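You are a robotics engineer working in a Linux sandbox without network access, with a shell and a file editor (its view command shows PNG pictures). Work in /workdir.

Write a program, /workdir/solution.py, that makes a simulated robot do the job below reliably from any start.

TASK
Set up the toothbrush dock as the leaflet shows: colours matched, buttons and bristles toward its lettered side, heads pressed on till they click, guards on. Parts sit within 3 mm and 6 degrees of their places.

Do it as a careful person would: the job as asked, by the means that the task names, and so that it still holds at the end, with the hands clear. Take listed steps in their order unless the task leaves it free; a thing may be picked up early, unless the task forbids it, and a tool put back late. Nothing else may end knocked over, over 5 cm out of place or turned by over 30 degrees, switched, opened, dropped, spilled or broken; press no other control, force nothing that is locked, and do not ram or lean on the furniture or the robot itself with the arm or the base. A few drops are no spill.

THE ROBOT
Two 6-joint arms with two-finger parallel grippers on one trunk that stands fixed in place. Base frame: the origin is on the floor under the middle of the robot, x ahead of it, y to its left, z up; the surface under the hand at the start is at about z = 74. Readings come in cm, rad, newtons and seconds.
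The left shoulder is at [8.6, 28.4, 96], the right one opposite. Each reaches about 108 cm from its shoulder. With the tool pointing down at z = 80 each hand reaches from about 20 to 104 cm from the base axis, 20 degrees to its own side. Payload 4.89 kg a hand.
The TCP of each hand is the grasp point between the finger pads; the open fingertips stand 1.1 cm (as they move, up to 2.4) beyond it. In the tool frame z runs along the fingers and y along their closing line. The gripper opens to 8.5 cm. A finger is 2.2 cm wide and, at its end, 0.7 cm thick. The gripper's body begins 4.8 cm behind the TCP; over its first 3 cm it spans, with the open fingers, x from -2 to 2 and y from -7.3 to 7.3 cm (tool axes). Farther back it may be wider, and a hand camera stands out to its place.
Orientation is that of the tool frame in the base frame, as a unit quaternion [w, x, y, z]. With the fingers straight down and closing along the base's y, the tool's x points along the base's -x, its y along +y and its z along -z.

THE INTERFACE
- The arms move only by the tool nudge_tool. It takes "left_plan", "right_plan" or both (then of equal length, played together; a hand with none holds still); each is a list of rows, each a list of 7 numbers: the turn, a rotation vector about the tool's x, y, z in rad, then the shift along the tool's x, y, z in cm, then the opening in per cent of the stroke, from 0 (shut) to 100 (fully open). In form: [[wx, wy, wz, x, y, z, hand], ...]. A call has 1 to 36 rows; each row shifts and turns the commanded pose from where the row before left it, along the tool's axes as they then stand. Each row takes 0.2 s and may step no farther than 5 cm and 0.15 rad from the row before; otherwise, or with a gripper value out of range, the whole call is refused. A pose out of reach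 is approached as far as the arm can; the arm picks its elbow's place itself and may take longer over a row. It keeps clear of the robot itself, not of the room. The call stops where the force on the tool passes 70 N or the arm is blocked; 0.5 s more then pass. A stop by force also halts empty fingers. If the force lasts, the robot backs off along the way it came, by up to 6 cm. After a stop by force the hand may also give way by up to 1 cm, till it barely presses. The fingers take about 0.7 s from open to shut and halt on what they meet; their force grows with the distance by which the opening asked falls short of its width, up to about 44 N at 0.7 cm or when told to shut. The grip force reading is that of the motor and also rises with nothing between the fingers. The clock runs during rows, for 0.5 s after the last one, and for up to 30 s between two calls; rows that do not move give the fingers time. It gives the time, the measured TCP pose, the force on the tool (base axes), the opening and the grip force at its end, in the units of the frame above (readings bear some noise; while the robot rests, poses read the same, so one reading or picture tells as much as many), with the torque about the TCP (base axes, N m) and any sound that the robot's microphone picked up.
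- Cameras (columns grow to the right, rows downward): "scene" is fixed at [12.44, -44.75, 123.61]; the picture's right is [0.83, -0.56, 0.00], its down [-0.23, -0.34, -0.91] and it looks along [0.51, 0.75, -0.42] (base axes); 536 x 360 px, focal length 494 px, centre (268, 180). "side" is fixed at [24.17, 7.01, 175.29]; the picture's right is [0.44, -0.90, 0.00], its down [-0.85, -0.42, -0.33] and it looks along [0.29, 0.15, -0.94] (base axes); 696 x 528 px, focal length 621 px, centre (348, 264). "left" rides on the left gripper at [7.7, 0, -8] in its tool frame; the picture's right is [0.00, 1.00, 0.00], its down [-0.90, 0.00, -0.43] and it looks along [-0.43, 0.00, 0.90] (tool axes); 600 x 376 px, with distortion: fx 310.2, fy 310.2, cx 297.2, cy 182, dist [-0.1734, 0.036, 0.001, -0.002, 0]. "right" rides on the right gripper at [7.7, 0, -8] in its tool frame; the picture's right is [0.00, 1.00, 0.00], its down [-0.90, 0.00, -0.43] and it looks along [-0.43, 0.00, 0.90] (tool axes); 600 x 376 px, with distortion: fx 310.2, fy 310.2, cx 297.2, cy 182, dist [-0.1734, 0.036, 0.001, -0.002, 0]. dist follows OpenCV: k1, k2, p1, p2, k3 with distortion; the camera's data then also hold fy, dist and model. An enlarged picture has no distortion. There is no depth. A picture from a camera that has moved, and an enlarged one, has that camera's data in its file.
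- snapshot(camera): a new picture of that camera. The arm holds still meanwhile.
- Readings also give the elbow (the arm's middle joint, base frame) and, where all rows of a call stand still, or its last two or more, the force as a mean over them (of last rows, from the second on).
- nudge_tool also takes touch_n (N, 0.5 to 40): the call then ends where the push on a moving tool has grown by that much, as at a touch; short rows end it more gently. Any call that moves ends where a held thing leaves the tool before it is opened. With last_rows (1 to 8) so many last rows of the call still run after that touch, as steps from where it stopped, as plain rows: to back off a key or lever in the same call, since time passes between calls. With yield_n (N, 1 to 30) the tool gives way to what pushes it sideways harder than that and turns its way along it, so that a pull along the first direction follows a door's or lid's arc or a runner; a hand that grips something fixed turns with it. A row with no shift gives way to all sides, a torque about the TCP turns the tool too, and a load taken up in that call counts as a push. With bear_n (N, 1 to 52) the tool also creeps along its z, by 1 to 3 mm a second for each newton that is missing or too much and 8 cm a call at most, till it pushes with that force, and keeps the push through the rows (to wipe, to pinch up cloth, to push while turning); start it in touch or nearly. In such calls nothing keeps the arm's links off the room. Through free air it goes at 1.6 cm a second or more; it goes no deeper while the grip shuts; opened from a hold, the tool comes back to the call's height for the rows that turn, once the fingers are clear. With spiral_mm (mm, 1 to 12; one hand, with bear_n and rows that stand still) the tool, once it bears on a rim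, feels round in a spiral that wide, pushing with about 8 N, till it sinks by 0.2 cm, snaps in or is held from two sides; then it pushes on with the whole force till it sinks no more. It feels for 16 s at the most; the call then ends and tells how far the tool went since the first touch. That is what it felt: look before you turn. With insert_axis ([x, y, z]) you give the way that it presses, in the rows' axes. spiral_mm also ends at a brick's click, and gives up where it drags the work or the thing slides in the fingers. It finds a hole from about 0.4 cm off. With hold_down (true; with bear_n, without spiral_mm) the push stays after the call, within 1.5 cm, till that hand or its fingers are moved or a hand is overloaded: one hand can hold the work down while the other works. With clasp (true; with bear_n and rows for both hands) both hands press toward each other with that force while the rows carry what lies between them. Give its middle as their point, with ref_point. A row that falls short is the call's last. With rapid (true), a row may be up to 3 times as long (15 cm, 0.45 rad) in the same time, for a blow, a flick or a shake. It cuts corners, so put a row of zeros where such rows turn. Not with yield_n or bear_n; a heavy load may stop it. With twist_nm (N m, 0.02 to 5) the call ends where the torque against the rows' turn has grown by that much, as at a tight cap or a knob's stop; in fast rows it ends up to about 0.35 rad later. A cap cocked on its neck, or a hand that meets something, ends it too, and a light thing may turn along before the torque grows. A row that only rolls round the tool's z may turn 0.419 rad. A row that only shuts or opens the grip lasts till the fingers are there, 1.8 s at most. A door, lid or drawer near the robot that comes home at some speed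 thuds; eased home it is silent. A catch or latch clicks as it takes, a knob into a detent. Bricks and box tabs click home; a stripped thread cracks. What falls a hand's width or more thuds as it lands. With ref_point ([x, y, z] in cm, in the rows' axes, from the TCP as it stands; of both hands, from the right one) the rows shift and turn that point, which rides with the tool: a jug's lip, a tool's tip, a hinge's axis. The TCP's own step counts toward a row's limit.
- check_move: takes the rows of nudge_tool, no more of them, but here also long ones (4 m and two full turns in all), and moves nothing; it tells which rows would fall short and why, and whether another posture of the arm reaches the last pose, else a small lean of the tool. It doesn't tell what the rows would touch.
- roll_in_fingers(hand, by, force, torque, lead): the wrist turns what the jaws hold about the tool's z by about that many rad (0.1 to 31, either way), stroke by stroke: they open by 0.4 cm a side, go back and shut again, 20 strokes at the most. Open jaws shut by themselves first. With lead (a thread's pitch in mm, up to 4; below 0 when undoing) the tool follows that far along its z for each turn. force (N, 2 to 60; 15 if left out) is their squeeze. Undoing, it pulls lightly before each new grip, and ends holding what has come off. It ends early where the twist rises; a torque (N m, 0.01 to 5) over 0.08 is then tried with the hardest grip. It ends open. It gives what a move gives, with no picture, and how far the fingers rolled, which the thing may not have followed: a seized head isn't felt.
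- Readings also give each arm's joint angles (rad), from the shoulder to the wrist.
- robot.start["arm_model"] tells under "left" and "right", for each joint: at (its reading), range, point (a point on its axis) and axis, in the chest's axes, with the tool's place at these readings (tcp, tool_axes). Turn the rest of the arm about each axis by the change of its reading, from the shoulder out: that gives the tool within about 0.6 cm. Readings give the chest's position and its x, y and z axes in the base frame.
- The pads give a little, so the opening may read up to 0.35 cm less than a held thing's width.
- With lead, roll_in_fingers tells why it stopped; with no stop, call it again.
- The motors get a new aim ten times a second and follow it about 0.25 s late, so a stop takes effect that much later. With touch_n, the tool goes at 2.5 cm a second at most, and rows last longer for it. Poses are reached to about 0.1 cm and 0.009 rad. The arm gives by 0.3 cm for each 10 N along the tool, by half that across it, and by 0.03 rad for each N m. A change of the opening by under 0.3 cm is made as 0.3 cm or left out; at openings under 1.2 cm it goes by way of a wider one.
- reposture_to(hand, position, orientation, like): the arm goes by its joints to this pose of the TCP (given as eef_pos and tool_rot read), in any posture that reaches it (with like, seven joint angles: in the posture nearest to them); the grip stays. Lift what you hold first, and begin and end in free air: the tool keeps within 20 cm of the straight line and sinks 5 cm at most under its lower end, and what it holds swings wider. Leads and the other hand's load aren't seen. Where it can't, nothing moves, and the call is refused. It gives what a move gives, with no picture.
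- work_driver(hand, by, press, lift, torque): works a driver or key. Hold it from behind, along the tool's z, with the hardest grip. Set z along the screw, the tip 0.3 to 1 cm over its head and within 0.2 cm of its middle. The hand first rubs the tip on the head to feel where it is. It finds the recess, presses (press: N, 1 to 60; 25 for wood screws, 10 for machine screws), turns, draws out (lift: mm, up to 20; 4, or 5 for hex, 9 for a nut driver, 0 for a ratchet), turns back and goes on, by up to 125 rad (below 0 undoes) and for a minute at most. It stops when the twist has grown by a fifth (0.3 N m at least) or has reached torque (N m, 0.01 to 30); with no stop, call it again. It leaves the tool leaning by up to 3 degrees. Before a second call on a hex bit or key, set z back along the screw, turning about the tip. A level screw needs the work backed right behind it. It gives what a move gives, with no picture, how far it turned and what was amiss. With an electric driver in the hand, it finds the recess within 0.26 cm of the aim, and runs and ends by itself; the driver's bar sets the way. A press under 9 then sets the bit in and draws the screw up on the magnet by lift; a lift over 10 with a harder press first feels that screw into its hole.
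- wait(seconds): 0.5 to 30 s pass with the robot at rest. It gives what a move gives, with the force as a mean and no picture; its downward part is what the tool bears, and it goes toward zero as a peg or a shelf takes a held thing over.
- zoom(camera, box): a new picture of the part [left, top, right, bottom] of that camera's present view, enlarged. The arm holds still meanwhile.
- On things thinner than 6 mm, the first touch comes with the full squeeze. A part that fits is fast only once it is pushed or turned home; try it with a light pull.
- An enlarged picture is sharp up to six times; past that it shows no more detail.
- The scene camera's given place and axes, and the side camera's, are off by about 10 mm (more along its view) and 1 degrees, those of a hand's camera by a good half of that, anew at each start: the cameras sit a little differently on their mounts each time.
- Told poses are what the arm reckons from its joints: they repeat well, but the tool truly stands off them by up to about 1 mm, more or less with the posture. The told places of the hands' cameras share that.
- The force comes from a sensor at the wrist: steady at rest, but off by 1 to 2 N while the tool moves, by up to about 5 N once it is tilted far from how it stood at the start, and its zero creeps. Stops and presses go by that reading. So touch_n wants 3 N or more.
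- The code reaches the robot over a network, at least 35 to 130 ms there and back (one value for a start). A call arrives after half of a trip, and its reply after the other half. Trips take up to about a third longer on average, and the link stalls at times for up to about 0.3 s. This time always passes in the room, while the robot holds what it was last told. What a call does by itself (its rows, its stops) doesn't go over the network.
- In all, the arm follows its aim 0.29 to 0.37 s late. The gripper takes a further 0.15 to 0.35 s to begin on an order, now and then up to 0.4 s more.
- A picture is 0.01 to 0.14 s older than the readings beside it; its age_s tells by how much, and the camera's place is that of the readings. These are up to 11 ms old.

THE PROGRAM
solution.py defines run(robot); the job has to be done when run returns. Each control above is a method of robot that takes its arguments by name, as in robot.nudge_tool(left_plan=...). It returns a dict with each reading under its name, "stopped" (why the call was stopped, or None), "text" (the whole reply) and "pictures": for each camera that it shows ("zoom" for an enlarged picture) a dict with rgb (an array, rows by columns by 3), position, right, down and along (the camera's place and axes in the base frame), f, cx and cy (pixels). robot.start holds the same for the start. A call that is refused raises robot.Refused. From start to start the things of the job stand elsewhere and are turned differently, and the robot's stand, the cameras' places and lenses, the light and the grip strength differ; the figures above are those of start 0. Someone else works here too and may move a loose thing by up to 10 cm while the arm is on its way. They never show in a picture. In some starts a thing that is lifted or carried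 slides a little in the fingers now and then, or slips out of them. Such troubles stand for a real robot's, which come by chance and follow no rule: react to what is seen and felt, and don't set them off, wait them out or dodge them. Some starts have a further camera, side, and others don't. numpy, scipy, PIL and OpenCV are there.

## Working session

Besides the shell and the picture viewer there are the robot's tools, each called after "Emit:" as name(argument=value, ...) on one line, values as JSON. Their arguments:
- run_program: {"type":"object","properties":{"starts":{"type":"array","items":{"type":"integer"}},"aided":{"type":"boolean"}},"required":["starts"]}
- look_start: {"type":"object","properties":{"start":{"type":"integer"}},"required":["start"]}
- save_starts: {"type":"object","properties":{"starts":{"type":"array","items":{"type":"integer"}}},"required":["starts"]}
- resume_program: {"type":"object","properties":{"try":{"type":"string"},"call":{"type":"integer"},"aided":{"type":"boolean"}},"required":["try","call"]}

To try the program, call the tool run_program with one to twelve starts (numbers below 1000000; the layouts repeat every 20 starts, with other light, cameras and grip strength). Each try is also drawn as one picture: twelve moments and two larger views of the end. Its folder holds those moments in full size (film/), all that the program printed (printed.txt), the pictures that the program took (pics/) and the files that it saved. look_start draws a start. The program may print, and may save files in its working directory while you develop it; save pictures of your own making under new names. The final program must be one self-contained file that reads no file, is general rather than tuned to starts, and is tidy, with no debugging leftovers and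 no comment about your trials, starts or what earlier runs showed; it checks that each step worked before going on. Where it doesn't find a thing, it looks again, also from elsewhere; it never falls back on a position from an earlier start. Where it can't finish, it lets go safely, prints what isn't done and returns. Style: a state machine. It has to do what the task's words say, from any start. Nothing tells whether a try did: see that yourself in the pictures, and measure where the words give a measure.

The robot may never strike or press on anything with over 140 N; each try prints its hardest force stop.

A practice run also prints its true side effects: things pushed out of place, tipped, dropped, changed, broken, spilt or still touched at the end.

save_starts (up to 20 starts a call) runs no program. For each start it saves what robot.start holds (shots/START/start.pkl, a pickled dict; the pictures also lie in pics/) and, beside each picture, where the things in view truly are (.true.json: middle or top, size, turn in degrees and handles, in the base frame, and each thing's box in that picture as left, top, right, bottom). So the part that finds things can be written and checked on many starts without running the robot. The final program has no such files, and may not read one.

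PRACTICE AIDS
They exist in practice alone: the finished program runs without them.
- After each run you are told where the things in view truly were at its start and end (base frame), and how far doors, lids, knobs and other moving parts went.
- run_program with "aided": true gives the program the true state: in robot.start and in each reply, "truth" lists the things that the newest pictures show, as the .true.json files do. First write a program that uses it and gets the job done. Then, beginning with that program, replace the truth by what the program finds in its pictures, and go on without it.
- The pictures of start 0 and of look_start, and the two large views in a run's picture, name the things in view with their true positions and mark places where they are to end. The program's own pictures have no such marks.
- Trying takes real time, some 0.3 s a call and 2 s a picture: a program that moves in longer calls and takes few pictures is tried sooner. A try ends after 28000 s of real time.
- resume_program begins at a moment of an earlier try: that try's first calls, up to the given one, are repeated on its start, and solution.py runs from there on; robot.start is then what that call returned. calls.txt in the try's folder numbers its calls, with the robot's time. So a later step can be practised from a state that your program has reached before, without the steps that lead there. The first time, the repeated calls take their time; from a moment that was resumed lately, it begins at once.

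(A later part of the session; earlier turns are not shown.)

View /workdir/m.png

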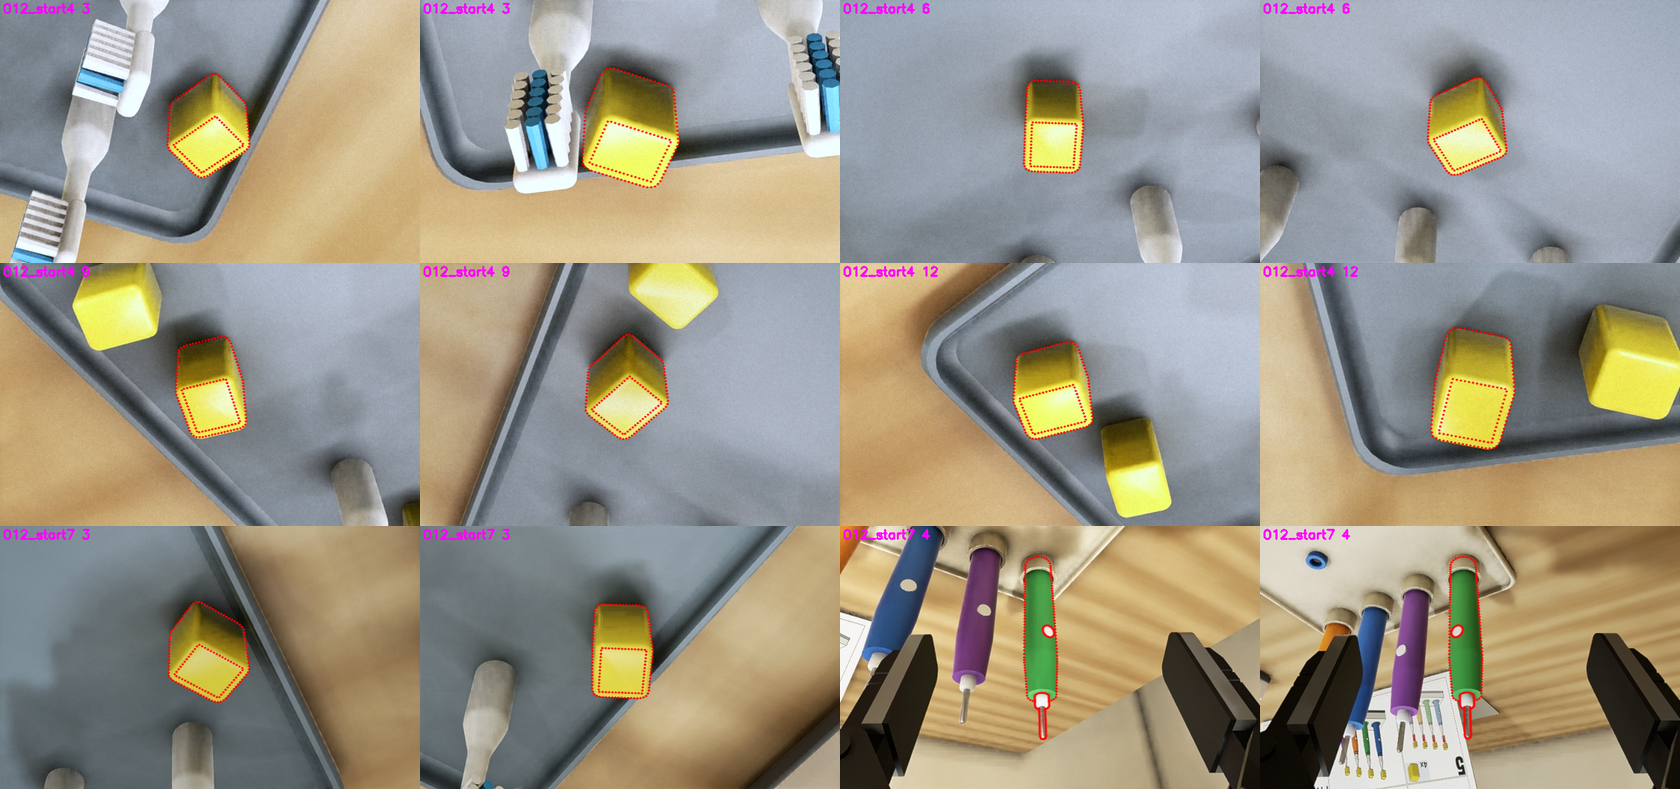

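```bash
cd /workdir && cat build.sh && cat src/a_geometry.py src/b_shapes.py
```

```text
#!/bin/bash
# build.sh [extra dev files] -> solution.py
cd /workdir; cat src/[a-z]_*.py "$@" > solution.py; cp solution.py dev/sol.py; python3 -m py_compile solution.py
"""Sets up the toothbrush dock as its leaflet shows.

The left arm does the work and finds everything with its own hand camera. Lengths are in cm and
angles in degrees; a pose is a 4x4 matrix in the base frame. A part's own frame has its origin in
the middle of its underside, z up its axis and x toward its button or bristles.
"""
from collections import Counter, namedtuple
from dataclasses import dataclass
from functools import cached_property, lru_cache
from itertools import islice, product

import cv2
import numpy as np
from numpy.linalg import inv, norm
from scipy.optimize import least_squares
from scipy.spatial import ConvexHull
from scipy.spatial.transform import Rotation

# ------------------------------------------------------------------------------------ geometry

UP = np.array([0.0, 0.0, 1.0])


def frame(position=(0, 0, 0), rotation=np.eye(3)):
    pose = np.eye(4)
    pose[:3, :3], pose[:3, 3] = rotation, position
    return pose


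def shift(x=0.0, y=0.0, z=0.0):
    return frame((x, y, z))


def twist(step):
    """The pose for a shift (first three numbers) and a rotation vector in rad (last three)."""
    return frame(step[:3], cv2.Rodrigues(np.array(step[3:], float))[0])


def untwist(pose):
    return np.r_[pose[:3, 3], Rotation.from_matrix(pose[:3, :3]).as_rotvec()]


def turn(axis, degrees):
    step = np.zeros(6)
    step[3 + "xyz".index(axis)] = np.radians(degrees)
    return twist(step)


def placed(pose, points):
    return np.asarray(points, float) @ pose[:3, :3].T + pose[:3, 3]


def heading(pose):
    return np.degrees(np.arctan2(pose[1, 0], pose[0, 0]))


def wrapped(degrees):
    return (degrees + 180) % 360 - 180


def unit(vectors):
    return vectors / np.maximum(norm(vectors, axis=-1, keepdims=True), 1e-9)


def ramp(value, zero, one):
    return np.clip((value - zero) / (one - zero), 0, 1)


# -------------------------------------------------------------------------------------- shapes

COLOURS = ("blue", "green", "orange", "purple")  # left to right, seen from the lettered side
STEPS = ("handle", "ring", "head", "guard")      # the leaflet's order
TABLE = 74.0
DOCK_HEIGHT, SOCKET_DEPTH, SOCKET_MARK = 3.6, 2.4, 2.145
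# The dock's frame lies in the middle of its top, with x toward the lettered side.
SOCKETS = {colour: np.array([0.0, 6.0 * n - 9.0, 0.0]) for n, colour in enumerate(COLOURS)}
# Where each part belongs, from the floor of its socket.
SEATS = {"handle": shift(), "ring": shift(z=13.5), "head": shift(z=14.3),
         "guard": shift(x=0.38, z=19.8)}


class Piece:
    """A convex piece of a thing. A flat one is only a marking: it hides nothing."""

    def __init__(self, points, colour=None, flat=False):
        self.points, self.colour = np.asarray(points, float), colour
        self.planes = None if flat else np.unique(ConvexHull(points).equations.round(4), axis=0)


def lathe(*profile, count=32):
    """Points of a body of revolution from (radius, height) pairs."""
    angles = np.linspace(0, 2 * np.pi, count, endpoint=False)
    return np.array([(r * np.cos(a), r * np.sin(a), z) for r, z in profile for a in angles])


def block(x, y, z, rounding=0.0):
    """Points of a box from its extents along the three axes."""
    if not rounding:
        return np.array(list(product(x, y, z)), float)
    core = block(*[(low + rounding, high - rounding) for low, high in (x, y, z)])
    ball = unit(np.array([d for d in product((-1.0, 0.0, 1.0), repeat=3) if any(d)]))
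    points = (core[:, None] + rounding * ball).reshape(-1, 3)
    return points[ConvexHull(points).vertices]


def forward(points, y, z):
    """Lays a body of revolution along x, with its axis at y and z."""
    return placed(shift(0, y, z) @ turn("y", 90), points)


@lru_cache(None)
def shape(kind, colour=None):
    if kind == "dock":
        mark = lathe((SOCKET_MARK, 0), count=48)
        return [Piece(mark + SOCKETS[c], "pale " + c, flat=True) for c in COLOURS]
    if kind == "handle":
        return [Piece(lathe((1.3, 0), (1.31, 10.5), (1.05, 13.48)), colour),
                Piece(lathe((0.5, 13.48), (0.5, 14.17), (0.42, 14.27)), "white"),
                Piece(lathe((0.21, 14.22), (0.21, 16.11), (0.15, 16.26), count=16)),
                Piece(forward(lathe((0.51, 1.3), (0.51, 1.38)), 0, 8.78), "white")]
    if kind == "ring":
        return [Piece(lathe((0.92, 0), (0.97, 0.05), (0.97, 0.74), (0.92, 0.79)), colour),
                Piece(lathe((0.63, 0.79)), flat=True)]
    if kind == "head":
        tuft = lathe((0.12, 0.15), (0.12, 1.13), count=12)
        tufts = [Piece(np.vstack([forward(tuft, y, z) for z in (5.64, 7.34)]), c)
                 for y, c in ((-0.37, "white"), (0, "blue"), (0.37, "white"))]
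        return [Piece(lathe((0.735, 0), (0.735, 2.33), (0.37, 3.55)), "white"),
                Piece(lathe((0.37, 3.0), (0.29, 5.8), count=16), "white"),
                Piece(block((-0.37, 0.24), (-0.62, 0.62), (5.44, 7.57), 0.25), "white")] + tufts
    shell = block((-1.03, 1.03), (-0.88, 0.88), (-0.26, 2.35), 0.26)
    return [Piece(np.maximum(shell, (-9, -9, 0)), "yellow"),
            Piece(block((-0.83, 0.83), (-0.68, 0.68), (0, 0)), flat=True)]


def column(radius, low, high, x=0.0):
    """Balls (x, y, z, radius) that fill an upright cylinder."""
    heights = np.linspace(low, high, int((high - low) / max(radius, 0.5)) + 2)
    return [(x, 0, z, radius) for z in heights]


BALLS = {"handle": np.array(column(1.4, 1.0, 12.6) + column(0.55, 13.8, 15.9)),
         "ring": np.array([(0, 0, 0.4, 1.05)]),
         "head": np.array(column(0.8, 0.6, 5.0) + column(0.9, 6.0, 7.1, 0.4)),
         "guard": np.array([(0, 0, 1.15, 1.45)]),
         "holder": np.array([(0, 0, 0.5, 2.1)]),
         "dock": np.array([(x, y, -1.5, 2.0) for x in (-3, 0, 3) for y in range(-11, 12, 2)])}


def balls_of(kind, pose):
    return np.c_[placed(pose, BALLS[kind][:, :3]), BALLS[kind][:, 3]]


@dataclass(eq=False)
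class Part:
    kind: str
    colour: str
    pose: np.ndarray

    @property
    def shape(self):
        return shape(self.kind, self.colour)

    @property
    def points(self):
        return placed(self.pose, np.vstack([piece.points for piece in self.shape]))

    @property
    def middle(self):
        return (self.points.min(0) + self.points.max(0)) / 2

    @property
    def floor(self):
        return self.points[:, 2].min()

    @property
    def upright(self):
        return self.pose[2, 2] > 0.97

    def at(self, pose):
        return Part(self.kind, self.colour, pose)

    def __str__(self):
        return f"{self.colour} {self.kind}" if self.colour else self.kind
```

```bash
cd /workdir && cat src/d_arm.py src/g_plan.py
```

```text
# ----------------------------------------------------------------------------------------- arm

SHOULDER = np.array([6.0, 42.0, 96.0])
UPPER_ARM, FOREARM, WRIST_ASIDE, WRIST_BACK, HAND = 42.5, 39.2, 13.4, 10.0, 24.2
STROKE = 8.5
DOWN = np.diag([1.0, -1.0, -1.0, 1.0])  # fingers down, camera toward +x


class Trouble(Exception):
    """A step did not work out."""


def fingertip(gap):
    """How far the fingertips stand beyond the TCP."""
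    return np.interp(gap, (0, 1.2, 2.6, 4.2, 6.4, 8.5), (2.37, 2.41, 2.37, 2.21, 1.78, 1.08))


def hand_boxes(gap):
    """Boxes (x, y and z extents in the tool frame) round the half of the hand at positive y."""
    side, tip = gap / 2, fingertip(gap)
    return np.array([[(-1.1, 1.1), (side, side + 0.75), (tip - 3.8, tip)],
                     [(-1.1, 1.1), (side, side + 1.4), (tip - 3.8, tip - 0.6)],
                     [(-1.5, 1.5), (side, side + 2.3), (tip - 4.5, tip - 3.0)],
                     [(-2.0, 2.0), (side, side + 3.3), (tip - 6.2, tip - 4.1)],
                     [(-2.0, 2.0), (0, side / 2 + 5.3), (-6.5, tip - 6.2)],
                     [(-2.0, 2.0), (0, 7.3), (-9.8, -5.6)],
                     [(-4.0, 4.0), (0, 4.4), (-HAND, -6.3)],
                     [(3.0, 10.5), (0, 2.8), (-12.0, -6.0)]])


def wrist_axes(tcp, along):
    """The wrist's centre, the normal of the arm's plane and the axis of the wrist's middle joint."""
    wrist = tcp - HAND * along
    x, y = (wrist - SHOULDER)[:, :2].T
    swing = np.arctan2(y, x) + np.arcsin(np.minimum(WRIST_ASIDE / np.hypot(x, y), 1))
    left = np.c_[-np.sin(swing), np.cos(swing), 0 * swing]
    return wrist, left, unit(np.cross(along, left))


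def posture(poses):
    """For tool poses: whether the arm reaches them, the wrist's roll and points along the links."""
    across, along, tcp = poses[:, :3, 0], poses[:, :3, 2], poses[:, :3, 3]
    wrist, left, out = wrist_axes(tcp, along)
    roll = np.arctan2((across * np.cross(out, along)).sum(1), -(across * out).sum(1))
    knuckle = wrist - WRIST_BACK * out
    forearm_end = knuckle + WRIST_ASIDE * left
    span, toward = norm(forearm_end - SHOULDER, axis=1), unit(forearm_end - SHOULDER)
    ahead = np.minimum((span ** 2 + UPPER_ARM ** 2 - FOREARM ** 2) / (2 * span), UPPER_ARM)[:, None]
    elbow = SHOULDER + ahead * toward + np.sqrt(UPPER_ARM ** 2 - ahead ** 2) * np.cross(toward, left)
    links = [a + s * (b - a) for a, b, count in ((forearm_end, elbow, 8), (knuckle, forearm_end, 3),
                                                 (wrist, knuckle, 3))
             for s in np.arange(count) / count]
    reached = ((span < UPPER_ARM + FOREARM - 1.0) & (span > 22) & (abs(roll) < 2.9)
               & (abs((along * left).sum(1)) < 0.8)
               & ((forearm_end - SHOULDER) * np.cross(left, UP) > 0)[:, 0])
    return reached, roll, np.stack(links, 1)


def between(start, end, step=2.0, step_turn=0.1):
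    """Poses along the straight way to the end; the wrist rolls the way that its range allows."""
    roll = posture(np.array([start, end]))[1]
    lean = np.arccos(np.clip(start[:3, 2] @ end[:3, 2], -1, 1))
    way = norm(end[:3, 3] - start[:3, 3])
    count = int(max(way / step, (abs(roll[1] - roll[0]) + 1.5 * lean + way / 40) / step_turn)) + 1
    share = np.arange(1, count + 1)[:, None] / count
    tcp = start[:3, 3] + share * (end[:3, 3] - start[:3, 3])
    along = unit(start[:3, 2] + share * (end[:3, 2] - start[:3, 2]))
    out, roll = wrist_axes(tcp, along)[2], roll[0] + share * (roll[1] - roll[0])
    across = np.sin(roll) * np.cross(out, along) - np.cos(roll) * out
    poses = np.tile(np.eye(4), (count, 1, 1))
    poses[:, :3] = np.stack([across, np.cross(along, across), along, tcp], 2)
    return poses


def clearance(poses, gap, balls, floor, load=None):
    """How far hand, arm and load (balls in the tool frame) stay from the balls, for each pose.

    It is far below zero where a pose is out of reach or the hand meets the floor.
    """
    poses = np.asarray(poses).reshape(-1, 4, 4)
    reached, _, links = posture(poses)
    boxes = hand_boxes(gap)
    corners = np.array([block(x, (-y[1], y[1]), z) for x, y, z in boxes])
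    lowest = np.einsum("nj,bcj->nbc", poses[:, 2, :3], corners).min(2) + poses[:, 2, 3:]
    spare = np.r_[0.08, 0.08, np.full(len(boxes) - 2, 1.2)]
    reached &= (lowest - spare > floor).all(1) & (links[..., 2].min(1) > floor + 8)
    room = np.full(len(poses), -9.0)
    for n in np.flatnonzero(reached):
        local = (balls[:, :3] - poses[n, :3, 3]) @ poses[n, :3, :3]
        folded = np.c_[local[:, 0], abs(local[:, 1]), local[:, 2]][:, None]
        outside = np.maximum(np.maximum(boxes[..., 0] - folded, folded - boxes[..., 1]), 0)
        gaps = [norm(outside, axis=2), norm(balls[:, None, :3] - links[n], axis=2) - 5.2]
        if load is not None:
            gaps.append(norm(local[:, None] - load[:, :3], axis=2) - load[:, 3])
        room[n] = (np.hstack(gaps).min(1) - balls[:, 3]).min()
    return room


def raised(pose, height):
    """The pose lifted to a height, and drawn toward the shoulder if it is then out of reach."""
    pose = shift(z=max(height - pose[2, 3], 0)) @ pose
    inward = frame(np.r_[unit((SHOULDER - pose[:3, 3])[:2]), 0])
    for _ in range(15):
        if posture(pose[None])[0][0]:
            break
        pose = inward @ pose
    return pose


def tool_pose(reply, side="left"):
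    w, x, y, z = reply[side + "_tool_rot"]
    return frame(reply[side + "_eef_pos"], Rotation.from_quat([x, y, z, w]).as_matrix())


class Arm:
    """Moves the left arm, and keeps track of the pose that it was last told to take."""

    def __init__(self, robot):
        self.robot, self.reply = robot, robot.start
        self.aim, self.opening = self.pose, 100.0

    @property
    def pose(self):
        return tool_pose(self.reply)

    @property
    def gap(self):
        return self.reply["left_finger_gap"]

    @property
    def push(self):
        """The upward force on the tool."""
        return self.reply["left_force"][2]

    def park_other(self):
        """Draws the right hand back from the table."""
        start = tool_pose(self.reply, "right")
        way = start[:3, :3].T @ (np.array([24.0, -21.0, 118.0]) - start[:3, 3])
        count = int(norm(way) / 3) + 1
        self.reply = self.robot.nudge_tool(right_plan=[[0, 0, 0, *(way / count).tolist(), 100]] * count)

    def play(self, poses, **options):
        """Runs through the poses. Gives the reason if the robot stopped on the way."""
        rows = []
        for pose in poses:
            step = untwist(inv(self.aim) @ pose).tolist()
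            rows.append(step[3:] + step[:3] + [self.opening])
            self.aim = pose
        for first in range(0, len(rows), 36):
            self.reply = self.robot.nudge_tool(left_plan=rows[first:first + 36], **options)
            if self.reply["stopped"]:
                self.aim = self.pose
                return self.reply["stopped"]
        return None

    def move(self, *goals, step=3.0):
        """Goes straight from goal to goal, with a short rest at each."""
        poses = [self.aim]
        for goal in goals:
            poses += [*between(poses[-1], goal, step, 0.12), goal]
        stopped = self.play(poses[1:])
        if stopped:
            raise Trouble(stopped)
        if norm(self.pose[:3, 3] - self.aim[:3, 3]) > 2:
            self.aim = self.pose
            raise Trouble("the arm fell short")

    def settle(self, lever=0.0, within=0.07):
        """Makes up for what the joints fell short, as seen at a point this far along the tool."""
        goal = self.aim
        for _ in range(4):
            miss = untwist(inv(self.pose) @ goal)
            if norm(miss[:3] + np.cross(miss[3:], lever * UP)) < within and norm(miss[3:]) < 0.012:
                break
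            self.aim = self.pose
            self.move(goal)

    def lower(self, depth, step=0.2, touch=4.0):
        """Goes straight down till it touches. Gives whether it did."""
        stopped = self.play(between(self.aim, shift(z=-depth) @ self.aim, step), touch_n=touch)
        if stopped and "left the tool" in stopped:
            raise Trouble(stopped)
        return bool(stopped)

    def grip(self, gap):
        self.opening = float(np.clip(100 * gap / STROKE, 0, 100))
        self.play([self.aim])
        self.play([self.aim] * 2)


# ------------------------------------------------------------------------------------ planning


def route(start, goal, gap, balls, floor, lowest, load=None):
    """Poses to go through from start to goal: up to the lowest clear height, across and down."""
    ends = clearance([start, goal], gap, balls, floor, load)
    best, best_room = None, -np.inf
    near = norm(start[:3, 3] - goal[:3, 3]) < 16
    for height in [0] * bool(near) + list(np.arange(lowest, 113, 3.0)):
        stops = [start, raised(start, height), raised(goal, height), goal] if height else [start, goal]
        poses = np.vstack([between(a, b) for a, b in zip(stops, stops[1:])])
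        away = norm(poses[:, None, :3, 3] - np.array([start[:3, 3], goal[:3, 3]]), axis=2)
        asked = np.minimum((ends - 0.2 + 0.1 * away).min(1), 2.5)
        room = (clearance(poses, gap, balls, floor, load) - asked).min()
        if room > best_room:
            best, best_room = stops[1:], room
        if room >= 0:
            break
    return best, best_room


def viewpoints(target, distance, bearings, slants, mount, gap, balls, floor):
    """Tool poses that show the target clear of the balls, as (cost, bearing, pose), best first."""
    options = []
    for bearing, slant, farther in product(bearings, slants, (0, 4, 9)):
        lean = slant - np.clip(slant, 18, 38)
        eye = placed(frame(target) @ turn("z", bearing) @ turn("y", slant), (0, 0, distance + farther))
        pose = turn("z", bearing) @ turn("y", lean) @ DOWN
        pose[:3, 3] = eye - placed(pose, mount[:3, 3])
        sight, offsets = unit(eye - target), balls[:, :3] - target
        along = offsets @ sight
        blocked = (along > 2) & (norm(offsets - along[:, None] * sight, axis=1) < balls[:, 3] + 1.2)
        options.append((farther / 6 + abs(slant - slants[0]) / 15 + 3 * blocked.any(), bearing, pose))
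    poses = np.array([pose for _, _, pose in options])
    room, roll = clearance(poses, gap, balls, floor), posture(poses)[1]
    return sorted(((cost + abs(r) / 3 + 2 * ramp(free, 3, 1), bearing, pose)
                   for (cost, bearing, pose), free, r in zip(options, room, roll) if free > 1),
                  key=lambda option: option[0])
```

```bash
cd /workdir && cat src/e_vision.py
```

```text
# -------------------------------------------------------------------------------------- vision

# Hue from, to, and the saturation at which a colour begins to count and counts fully.
TINTS = {"blue": (190, 240, 0.3, 0.48), "green": (90, 170, 0.15, 0.35), "orange": (5, 32, 0.45, 0.65),
         "purple": (258, 320, 0.15, 0.35), "yellow": (48, 70, 0.3, 0.5), "wood": (22, 46, 0.22, 0.32),
         "pale blue": (190, 240, 0.08, 0.2), "pale green": (90, 170, 0.06, 0.15),
         "pale orange": (5, 42, 0.1, 0.25), "pale purple": (258, 320, 0.06, 0.15)}

Outline = namedtuple("Outline", "points normals colours")
Match = namedtuple("Match", "part evidence edges colour")


def sample(image, pixels):
    pixels = pixels.astype(np.float32)
    return cv2.remap(image, pixels[..., 0], pixels[..., 1], cv2.INTER_LINEAR,
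                     borderMode=cv2.BORDER_REPLICATE)


def camera_pose(picture):
    axes = np.column_stack([picture[key] for key in ("right", "down", "along")])
    return frame(picture["position"], Rotation.from_matrix(axes).as_matrix())


class Eye:
    """The left hand's camera, with what is known of its mount and its colour cast."""

    def __init__(self, robot, arm):
        self.robot, self.arm = robot, arm
        self.lens = robot.start["pictures"]["left"]
        self.mount = inv(arm.pose) @ camera_pose(self.lens)
        self.error, self.gains, self.pictures = np.eye(4), np.full(3, 1 / 255, np.float32), 1

    def picture(self, points=None):
        """A view enlarged round the points, or of all that the camera sees."""
        size = np.array(self.lens["rgb"].shape[1::-1])
        low, high = np.zeros(2), size
        if points is not None:
            local = placed(inv(self.arm.pose @ self.mount @ self.error), points)
            flat = np.clip(local[:, :2] / np.maximum(local[:, 2:], 1), -1.2, 1.2)
            square, (k1, k2) = (flat ** 2).sum(1, keepdims=True), self.lens["dist"][:2]
            pixels = flat * (1 + k1 * square + k2 * square ** 2) * self.lens["f"]
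            pixels += (self.lens["cx"], self.lens["cy"])
            half = size / 2 * np.clip((np.ptp(pixels, axis=0) / size).max(), 1 / 6, 1)
            middle = np.clip((pixels.min(0) + pixels.max(0)) / 2, half, size - half)
            low, high = middle - half, middle + half
        box = [int(round(value)) for value in (*low, *high)]
        view = View(self.robot.zoom(camera="left", box=box)["pictures"]["zoom"], self.arm.gap, self)
        self.pictures += 1
        self.mount = self.mount @ twist(untwist(inv(self.arm.pose @ self.mount) @ view.told) / self.pictures)
        return view

    def balance(self, views):
        """Takes the brightest pale things in the views as white."""
        pixels = np.vstack([cv2.medianBlur(view.raw, 5)[::3, ::3].reshape(-1, 3) for view in views])
        pixels = pixels[pixels.max(1) < 250]
        pale = pixels.min(1)
        self.gains = (1 / np.median(pixels[pale >= np.percentile(pale, 98)], 0)).astype(np.float32)

    def calibrate(self, dock, views):
        """Finds how the camera sits on its mount from views of the dock. Gives the dock and the misfit."""
        marks = np.array([piece.points.mean(0) for piece in dock.shape])
        for reach in (1.8, 0.3):
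            seen = [view.project(placed(locate([dock], [view], reach, (0,), LEVEL).part.pose, marks))
                    for view in views]
            error, pose = self.error, dock.pose

            def misfit(step):
                self.error = error @ twist(step[:6])
                dock.pose = pose @ twist([*step[6:9], 0, 0, step[9]])
                return np.ravel([(view.project(placed(dock.pose, marks)) - pixels) / view.scale(pose[:3, 3])
                                 for view, pixels in zip(views, seen)])

            left = misfit(least_squares(misfit, np.zeros(10), loss="soft_l1", f_scale=0.02).x)
        return np.sqrt((left ** 2).mean())


class View:
    """An undistorted picture with the place that it was taken from."""

    def __init__(self, picture, gap, eye):
        self.raw, self.f, self.centre = picture["rgb"], picture["f"], np.array([picture["cx"], picture["cy"]])
        self.told, self.gap, self.eye, self.layers = camera_pose(picture), gap, eye, {}

    @property
    def camera(self):
        return self.told @ self.eye.error

    @property
    def tool(self):
        return self.told @ inv(self.eye.mount)

    @cached_property
    def rgb(self):
        return cv2.GaussianBlur(self.raw * self.eye.gains, (0, 0), 0.7 + self.f / 2500)

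    @cached_property
    def hsv(self):
        return cv2.split(cv2.cvtColor(self.rgb, cv2.COLOR_RGB2HSV))

    def project(self, points):
        camera = self.camera
        local = (points - camera[:3, 3]) @ camera[:3, :3]
        return local[..., :2] / np.maximum(local[..., 2:], 0.5) * self.f + self.centre

    def slopes(self, points):
        """Pixels that the points move for each cm along x, y and z."""
        return (self.project(points[:, None] + 0.01 * np.eye(3)) - self.project(points)[:, None]) / 0.01

    def scale(self, point):
        """Pixels to the cm at a point."""
        return self.f / max(placed(inv(self.camera), point)[2], 1)

    def contains(self, pixels):
        return ((pixels > 3) & (pixels < np.array(self.raw.shape[1::-1]) - 4)).all(-1)

    def tint(self, colour):
        """How well each pixel fits a colour, from 0 to 1."""
        if colour not in self.layers:
            hue, saturation, value = self.hsv
            if colour == "white":
                layer = ramp(saturation, 0.35, 0.15) * ramp(value, 0.15, 0.3)
            else:
                low, high, weak, strong = TINTS[colour]
                layer = (ramp(hue, low - 4, low) * ramp(hue, high + 4, high) * ramp(saturation, weak, strong)
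                         * ramp(value, 0.05, 0.12))
            self.layers[colour] = layer.astype(np.float32)
        return self.layers[colour]

    def grain(self, blur):
        """The direction of the edges at a blur, as cosine and sine of twice their angle."""
        blur = round(max(blur, 0.8), 1)
        if blur not in self.layers:
            soft = cv2.GaussianBlur(self.rgb, (0, 0), blur * 0.7)
            dy, dx = np.gradient(soft * blur, axis=(0, 1))
            terms = np.dstack([(dx * dx - dy * dy).sum(2), (2 * dx * dy).sum(2), (dx * dx + dy * dy).sum(2)])
            terms = cv2.GaussianBlur(terms, (0, 0), blur * 0.7)
            self.layers[blur] = terms[..., :2] / (terms[..., 2:] + 0.025 ** 2)
        return self.layers[blur]

    def clutter(self, point):
        """How much each pixel lies on a sharp edge, for things as far off as the point."""
        blur = max(0.06 * self.scale(point), 0.7)
        fine, coarse = (cv2.GaussianBlur(self.rgb, (0, 0), size * blur) for size in (1, 2.5))
        sharp = norm(fine - coarse, axis=2) / (norm(coarse, axis=2) + 0.2)
        return ramp(cv2.dilate(sharp, disc(2 * blur)), 0.015, 0.04)

    def fingers(self):
        """The fingers as (pose, piece) pairs."""
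        return [(self.tool @ turn("z", side), piece) for side in (0, 180) for piece in finger(round(self.gap, 1))]


@lru_cache(None)
def finger(gap):
    return [Piece(block(*box)) for box in hand_boxes(gap)[:4]]


def hidden(points, eye, pose, piece, margin):
    """Which of the points the piece, grown by the margin, hides from the eye."""
    normals = piece.planes[:, :3] @ pose[:3, :3].T
    height = (points - pose[:3, 3]) @ normals.T + piece.planes[:, 3] - margin
    climb = (eye - points) @ normals.T
    crossing = -height / np.where(abs(climb) < 1e-9, 1e-9, climb)
    enters = np.where(climb <= -1e-9, crossing, 0).max(1)
    return np.maximum(enters, 0) < np.where(climb > -1e-9, crossing, 1).min(1)


def outline(part, view, spacing, others=(), above=-np.inf):
    """Points along the edges of a part that show in the view, with their outward normals there."""
    points, normals, colours = [], [], []
    for piece in part.shape:
        corners = placed(part.pose, piece.points)
        pixels = view.project(corners)
        first = cv2.convexHull(pixels.astype(np.float32), returnPoints=False)[:, 0]
        second = np.roll(first, -1)
        sides = pixels[second] - pixels[first]
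        ends = np.r_[0, np.cumsum(norm(sides, axis=1))]
        count = int(np.clip(ends[-1] / view.scale(corners.mean(0)) / spacing, 8, 12 / spacing))
        at = np.interp((np.arange(count) + 0.5) / count * ends[-1], ends, np.arange(len(ends)))
        side, share = at.astype(int), (at % 1)[:, None]
        points.append(corners[first[side]] * (1 - share) + corners[second[side]] * share)
        normals.append(unit(sides[side][:, ::-1] * (1, -1)))
        colours += [piece.colour or ""] * count
    points, normals, eye = np.vstack(points), np.vstack(normals), view.camera[:3, 3]
    shown = view.contains(view.project(points)) & (points[:, 2] > above)
    solids = [(part.pose, piece, -0.015) for piece in part.shape]
    solids += [(pose, piece, 0.06) for pose, piece in view.fingers()]
    solids += [(other.pose, piece, 0.06) for other in others for piece in other.shape]
    for pose, piece, margin in solids:
        if piece.planes is not None and shown.any():
            shown[shown] = ~hidden(points[shown], eye, pose, piece, margin)
    return Outline(points[shown], normals[shown], np.array(colours)[shown])


def agreement(part, view, line, blur, shifts=np.zeros((1, 3))):
    """How well the view bears out an outline, for each of the shifts: evidence, edges and colour."""
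    if len(line.points) < 8:
        return np.zeros((3, len(shifts)))
    scale = view.scale(part.pose[:3, 3])
    pixels = view.project(line.points)[:, None] + shifts @ view.slopes(line.points)
    x, y = line.normals.T
    edges = (sample(view.grain(blur * scale), pixels) * np.c_[x * x - y * y, 2 * x * y][:, None]).sum(2)
    inside = pixels - line.normals[:, None] * max(0.1 * scale, 2)
    colours = np.vstack([sample(view.tint(colour), inside[line.colours == colour])
                         for colour in set(line.colours.tolist()) - {""}] or [0 * edges])
    return np.array([(edges - 0.3).sum(0) + 0.5 * (colours - 0.5).sum(0), edges.mean(0), colours.mean(0)])


def edge_offsets(view, line, reach):
    """Pixels from each point of an outline to the edge near it, and how clear that edge is."""
    steps = np.arange(-np.ceil(reach) - 1, np.ceil(reach) + 1.1, 0.5)
    profile = sample(view.rgb, view.project(line.points)[:, None] + steps[:, None] * line.normals[:, None])
    strength = norm(profile[:, 2:] - profile[:, :-2], axis=2)
    steps, middle = steps[2:-2], strength[:, 1:-1]
    peaks = (middle >= strength[:, :-2]) & (middle > strength[:, 2:])
    best = (middle * peaks * np.exp(-(steps / reach) ** 2)).argmax(1)
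    rows = np.arange(len(best))
    before, top, after = (strength[rows, best + n] for n in range(3))
    nudge = 0.25 * (after - before) / np.maximum(2 * top - before - after, 1e-6)
    return steps[best] + np.clip(nudge, -0.25, 0.25), peaks[rows, best] * ramp(top, 0.008, 0.03)


def refine(part, views, play, basis=None, **sight):
    """Draws a part onto the edges in the views.

    The play tells how far it may be expected to shift (cm) and turn (rad) along the axes of the
    basis, which by default stands level in the middle of the part.
    """
    basis = frame(part.middle) if basis is None else basis
    start, total = part.pose, np.zeros(6)
    for reach in (0.2, 0.15, 0.1, 0.07, 0.05, 0.04):
        rows, offsets, weights = [np.zeros((0, 6))], [], []
        for view in views:
            line, scale = outline(part, view, 0.1, **sight), view.scale(part.pose[:3, 3])
            if len(line.points):
                offset, weight = edge_offsets(view, line, max(reach * scale, 2))
                slope = (view.slopes(line.points) * line.normals[:, None]).sum(2) / scale
                moment = np.cross(line.points - basis[:3, 3], slope)
                rows.append(np.c_[slope @ basis[:3, :3], moment @ basis[:3, :3]])
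                offsets += list(offset / scale)
                weights += list(weight)
        rows, offsets, step = np.vstack(rows), np.array(offsets), np.zeros(6)
        for _ in range(4):
            weight = np.array(weights) / (1 + ((offsets - rows @ step) / (reach / 3)) ** 2) ** 2
            weighed = rows.T * weight * 30 / max(len(rows), 30) / 0.015 ** 2
            stiffness = 1 / np.square(play)
            step = np.linalg.solve(weighed @ rows + np.diag(stiffness), weighed @ offsets - stiffness * total)
        total += step
        part = part.at(basis @ twist(total) @ inv(basis) @ start)
    scores = np.array([agreement(part, view, outline(part, view, 0.1, **sight), 0.03)[:, 0] for view in views])
    return Match(part, scores[:, 0].sum(), *(scores.mean(0) + scores.min(0))[1:] / 2)


def locate(guesses, views, reach, heights, play, keep=4, **options):
    """The best match for any of the guesses, moved by up to the reach and to any of the heights."""
    step = max(reach / 10, 0.08)
    across = np.arange(-round(reach / step), round(reach / step) + 1) * step
    shifts = np.array(list(product(across, across, heights)))
    sight = {key: value for key, value in options.items() if key != "basis"}
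    found = []
    for guess in guesses:
        score = sum(agreement(guess, view, outline(guess, view, 0.2, **sight), 0.7 * step, shifts)[0]
                    for view in views)
        found.append((score.max(), guess.at(frame(shifts[score.argmax()]) @ guess.pose)))
    found.sort(key=lambda entry: -entry[0])
    return max((refine(part, views, play, **options) for _, part in found[:keep]), key=evidence)


def evidence(match):
    return match.evidence


def rest_poses(guess):
    """The ways in which a part may rest about the guess, as groups of (guesses, play)."""
    def resting(attitude, turns):
        parts = [guess.at(turn("z", angle) @ attitude) for angle in turns]
        return [part.at(frame([*(guess.middle - part.middle)[:2], guess.floor - part.floor]) @ part.pose)
                for part in parts]

    if guess.kind == "ring":
        return [(resting(np.eye(4), [0]), LEVEL * (1, 1, 1, 300, 300, 1e-3))]
    if guess.kind == "guard":
        return [(resting(attitude, range(0, span, 15)), LEVEL) for attitude, span in
                ((np.eye(4), 180), (turn("x", 180), 180), (turn("x", 90), 360), (turn("y", 90), 360))]
    if guess.upright:
        return [([guess.at(guess.pose @ turn("z", angle)) for angle in range(0, 360, 15)], LEVEL)]
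    return [([part for roll in range(0, 360, 30) for part in
              resting(frame(rotation=guess.pose[:3, :3]) @ turn("z", roll), (end - 6, end, end + 6))], LOOSE)
            for end in (0, 180)]


def recognise(guess, views, reach, heights):
    """The best match for a part that rests about the guess, in whatever way."""
    above = guess.floor + 2.5 if guess.kind == "handle" and guess.upright else -np.inf
    return max((locate(group, views, reach, heights, play, above=above) for group, play in rest_poses(guess)),
               key=evidence)


LEVEL = np.array([1, 1, 1, 1e-4, 1e-4, 0.3])
LOOSE = np.array([1, 1, 1, 0.2, 0.2, 0.2])
```

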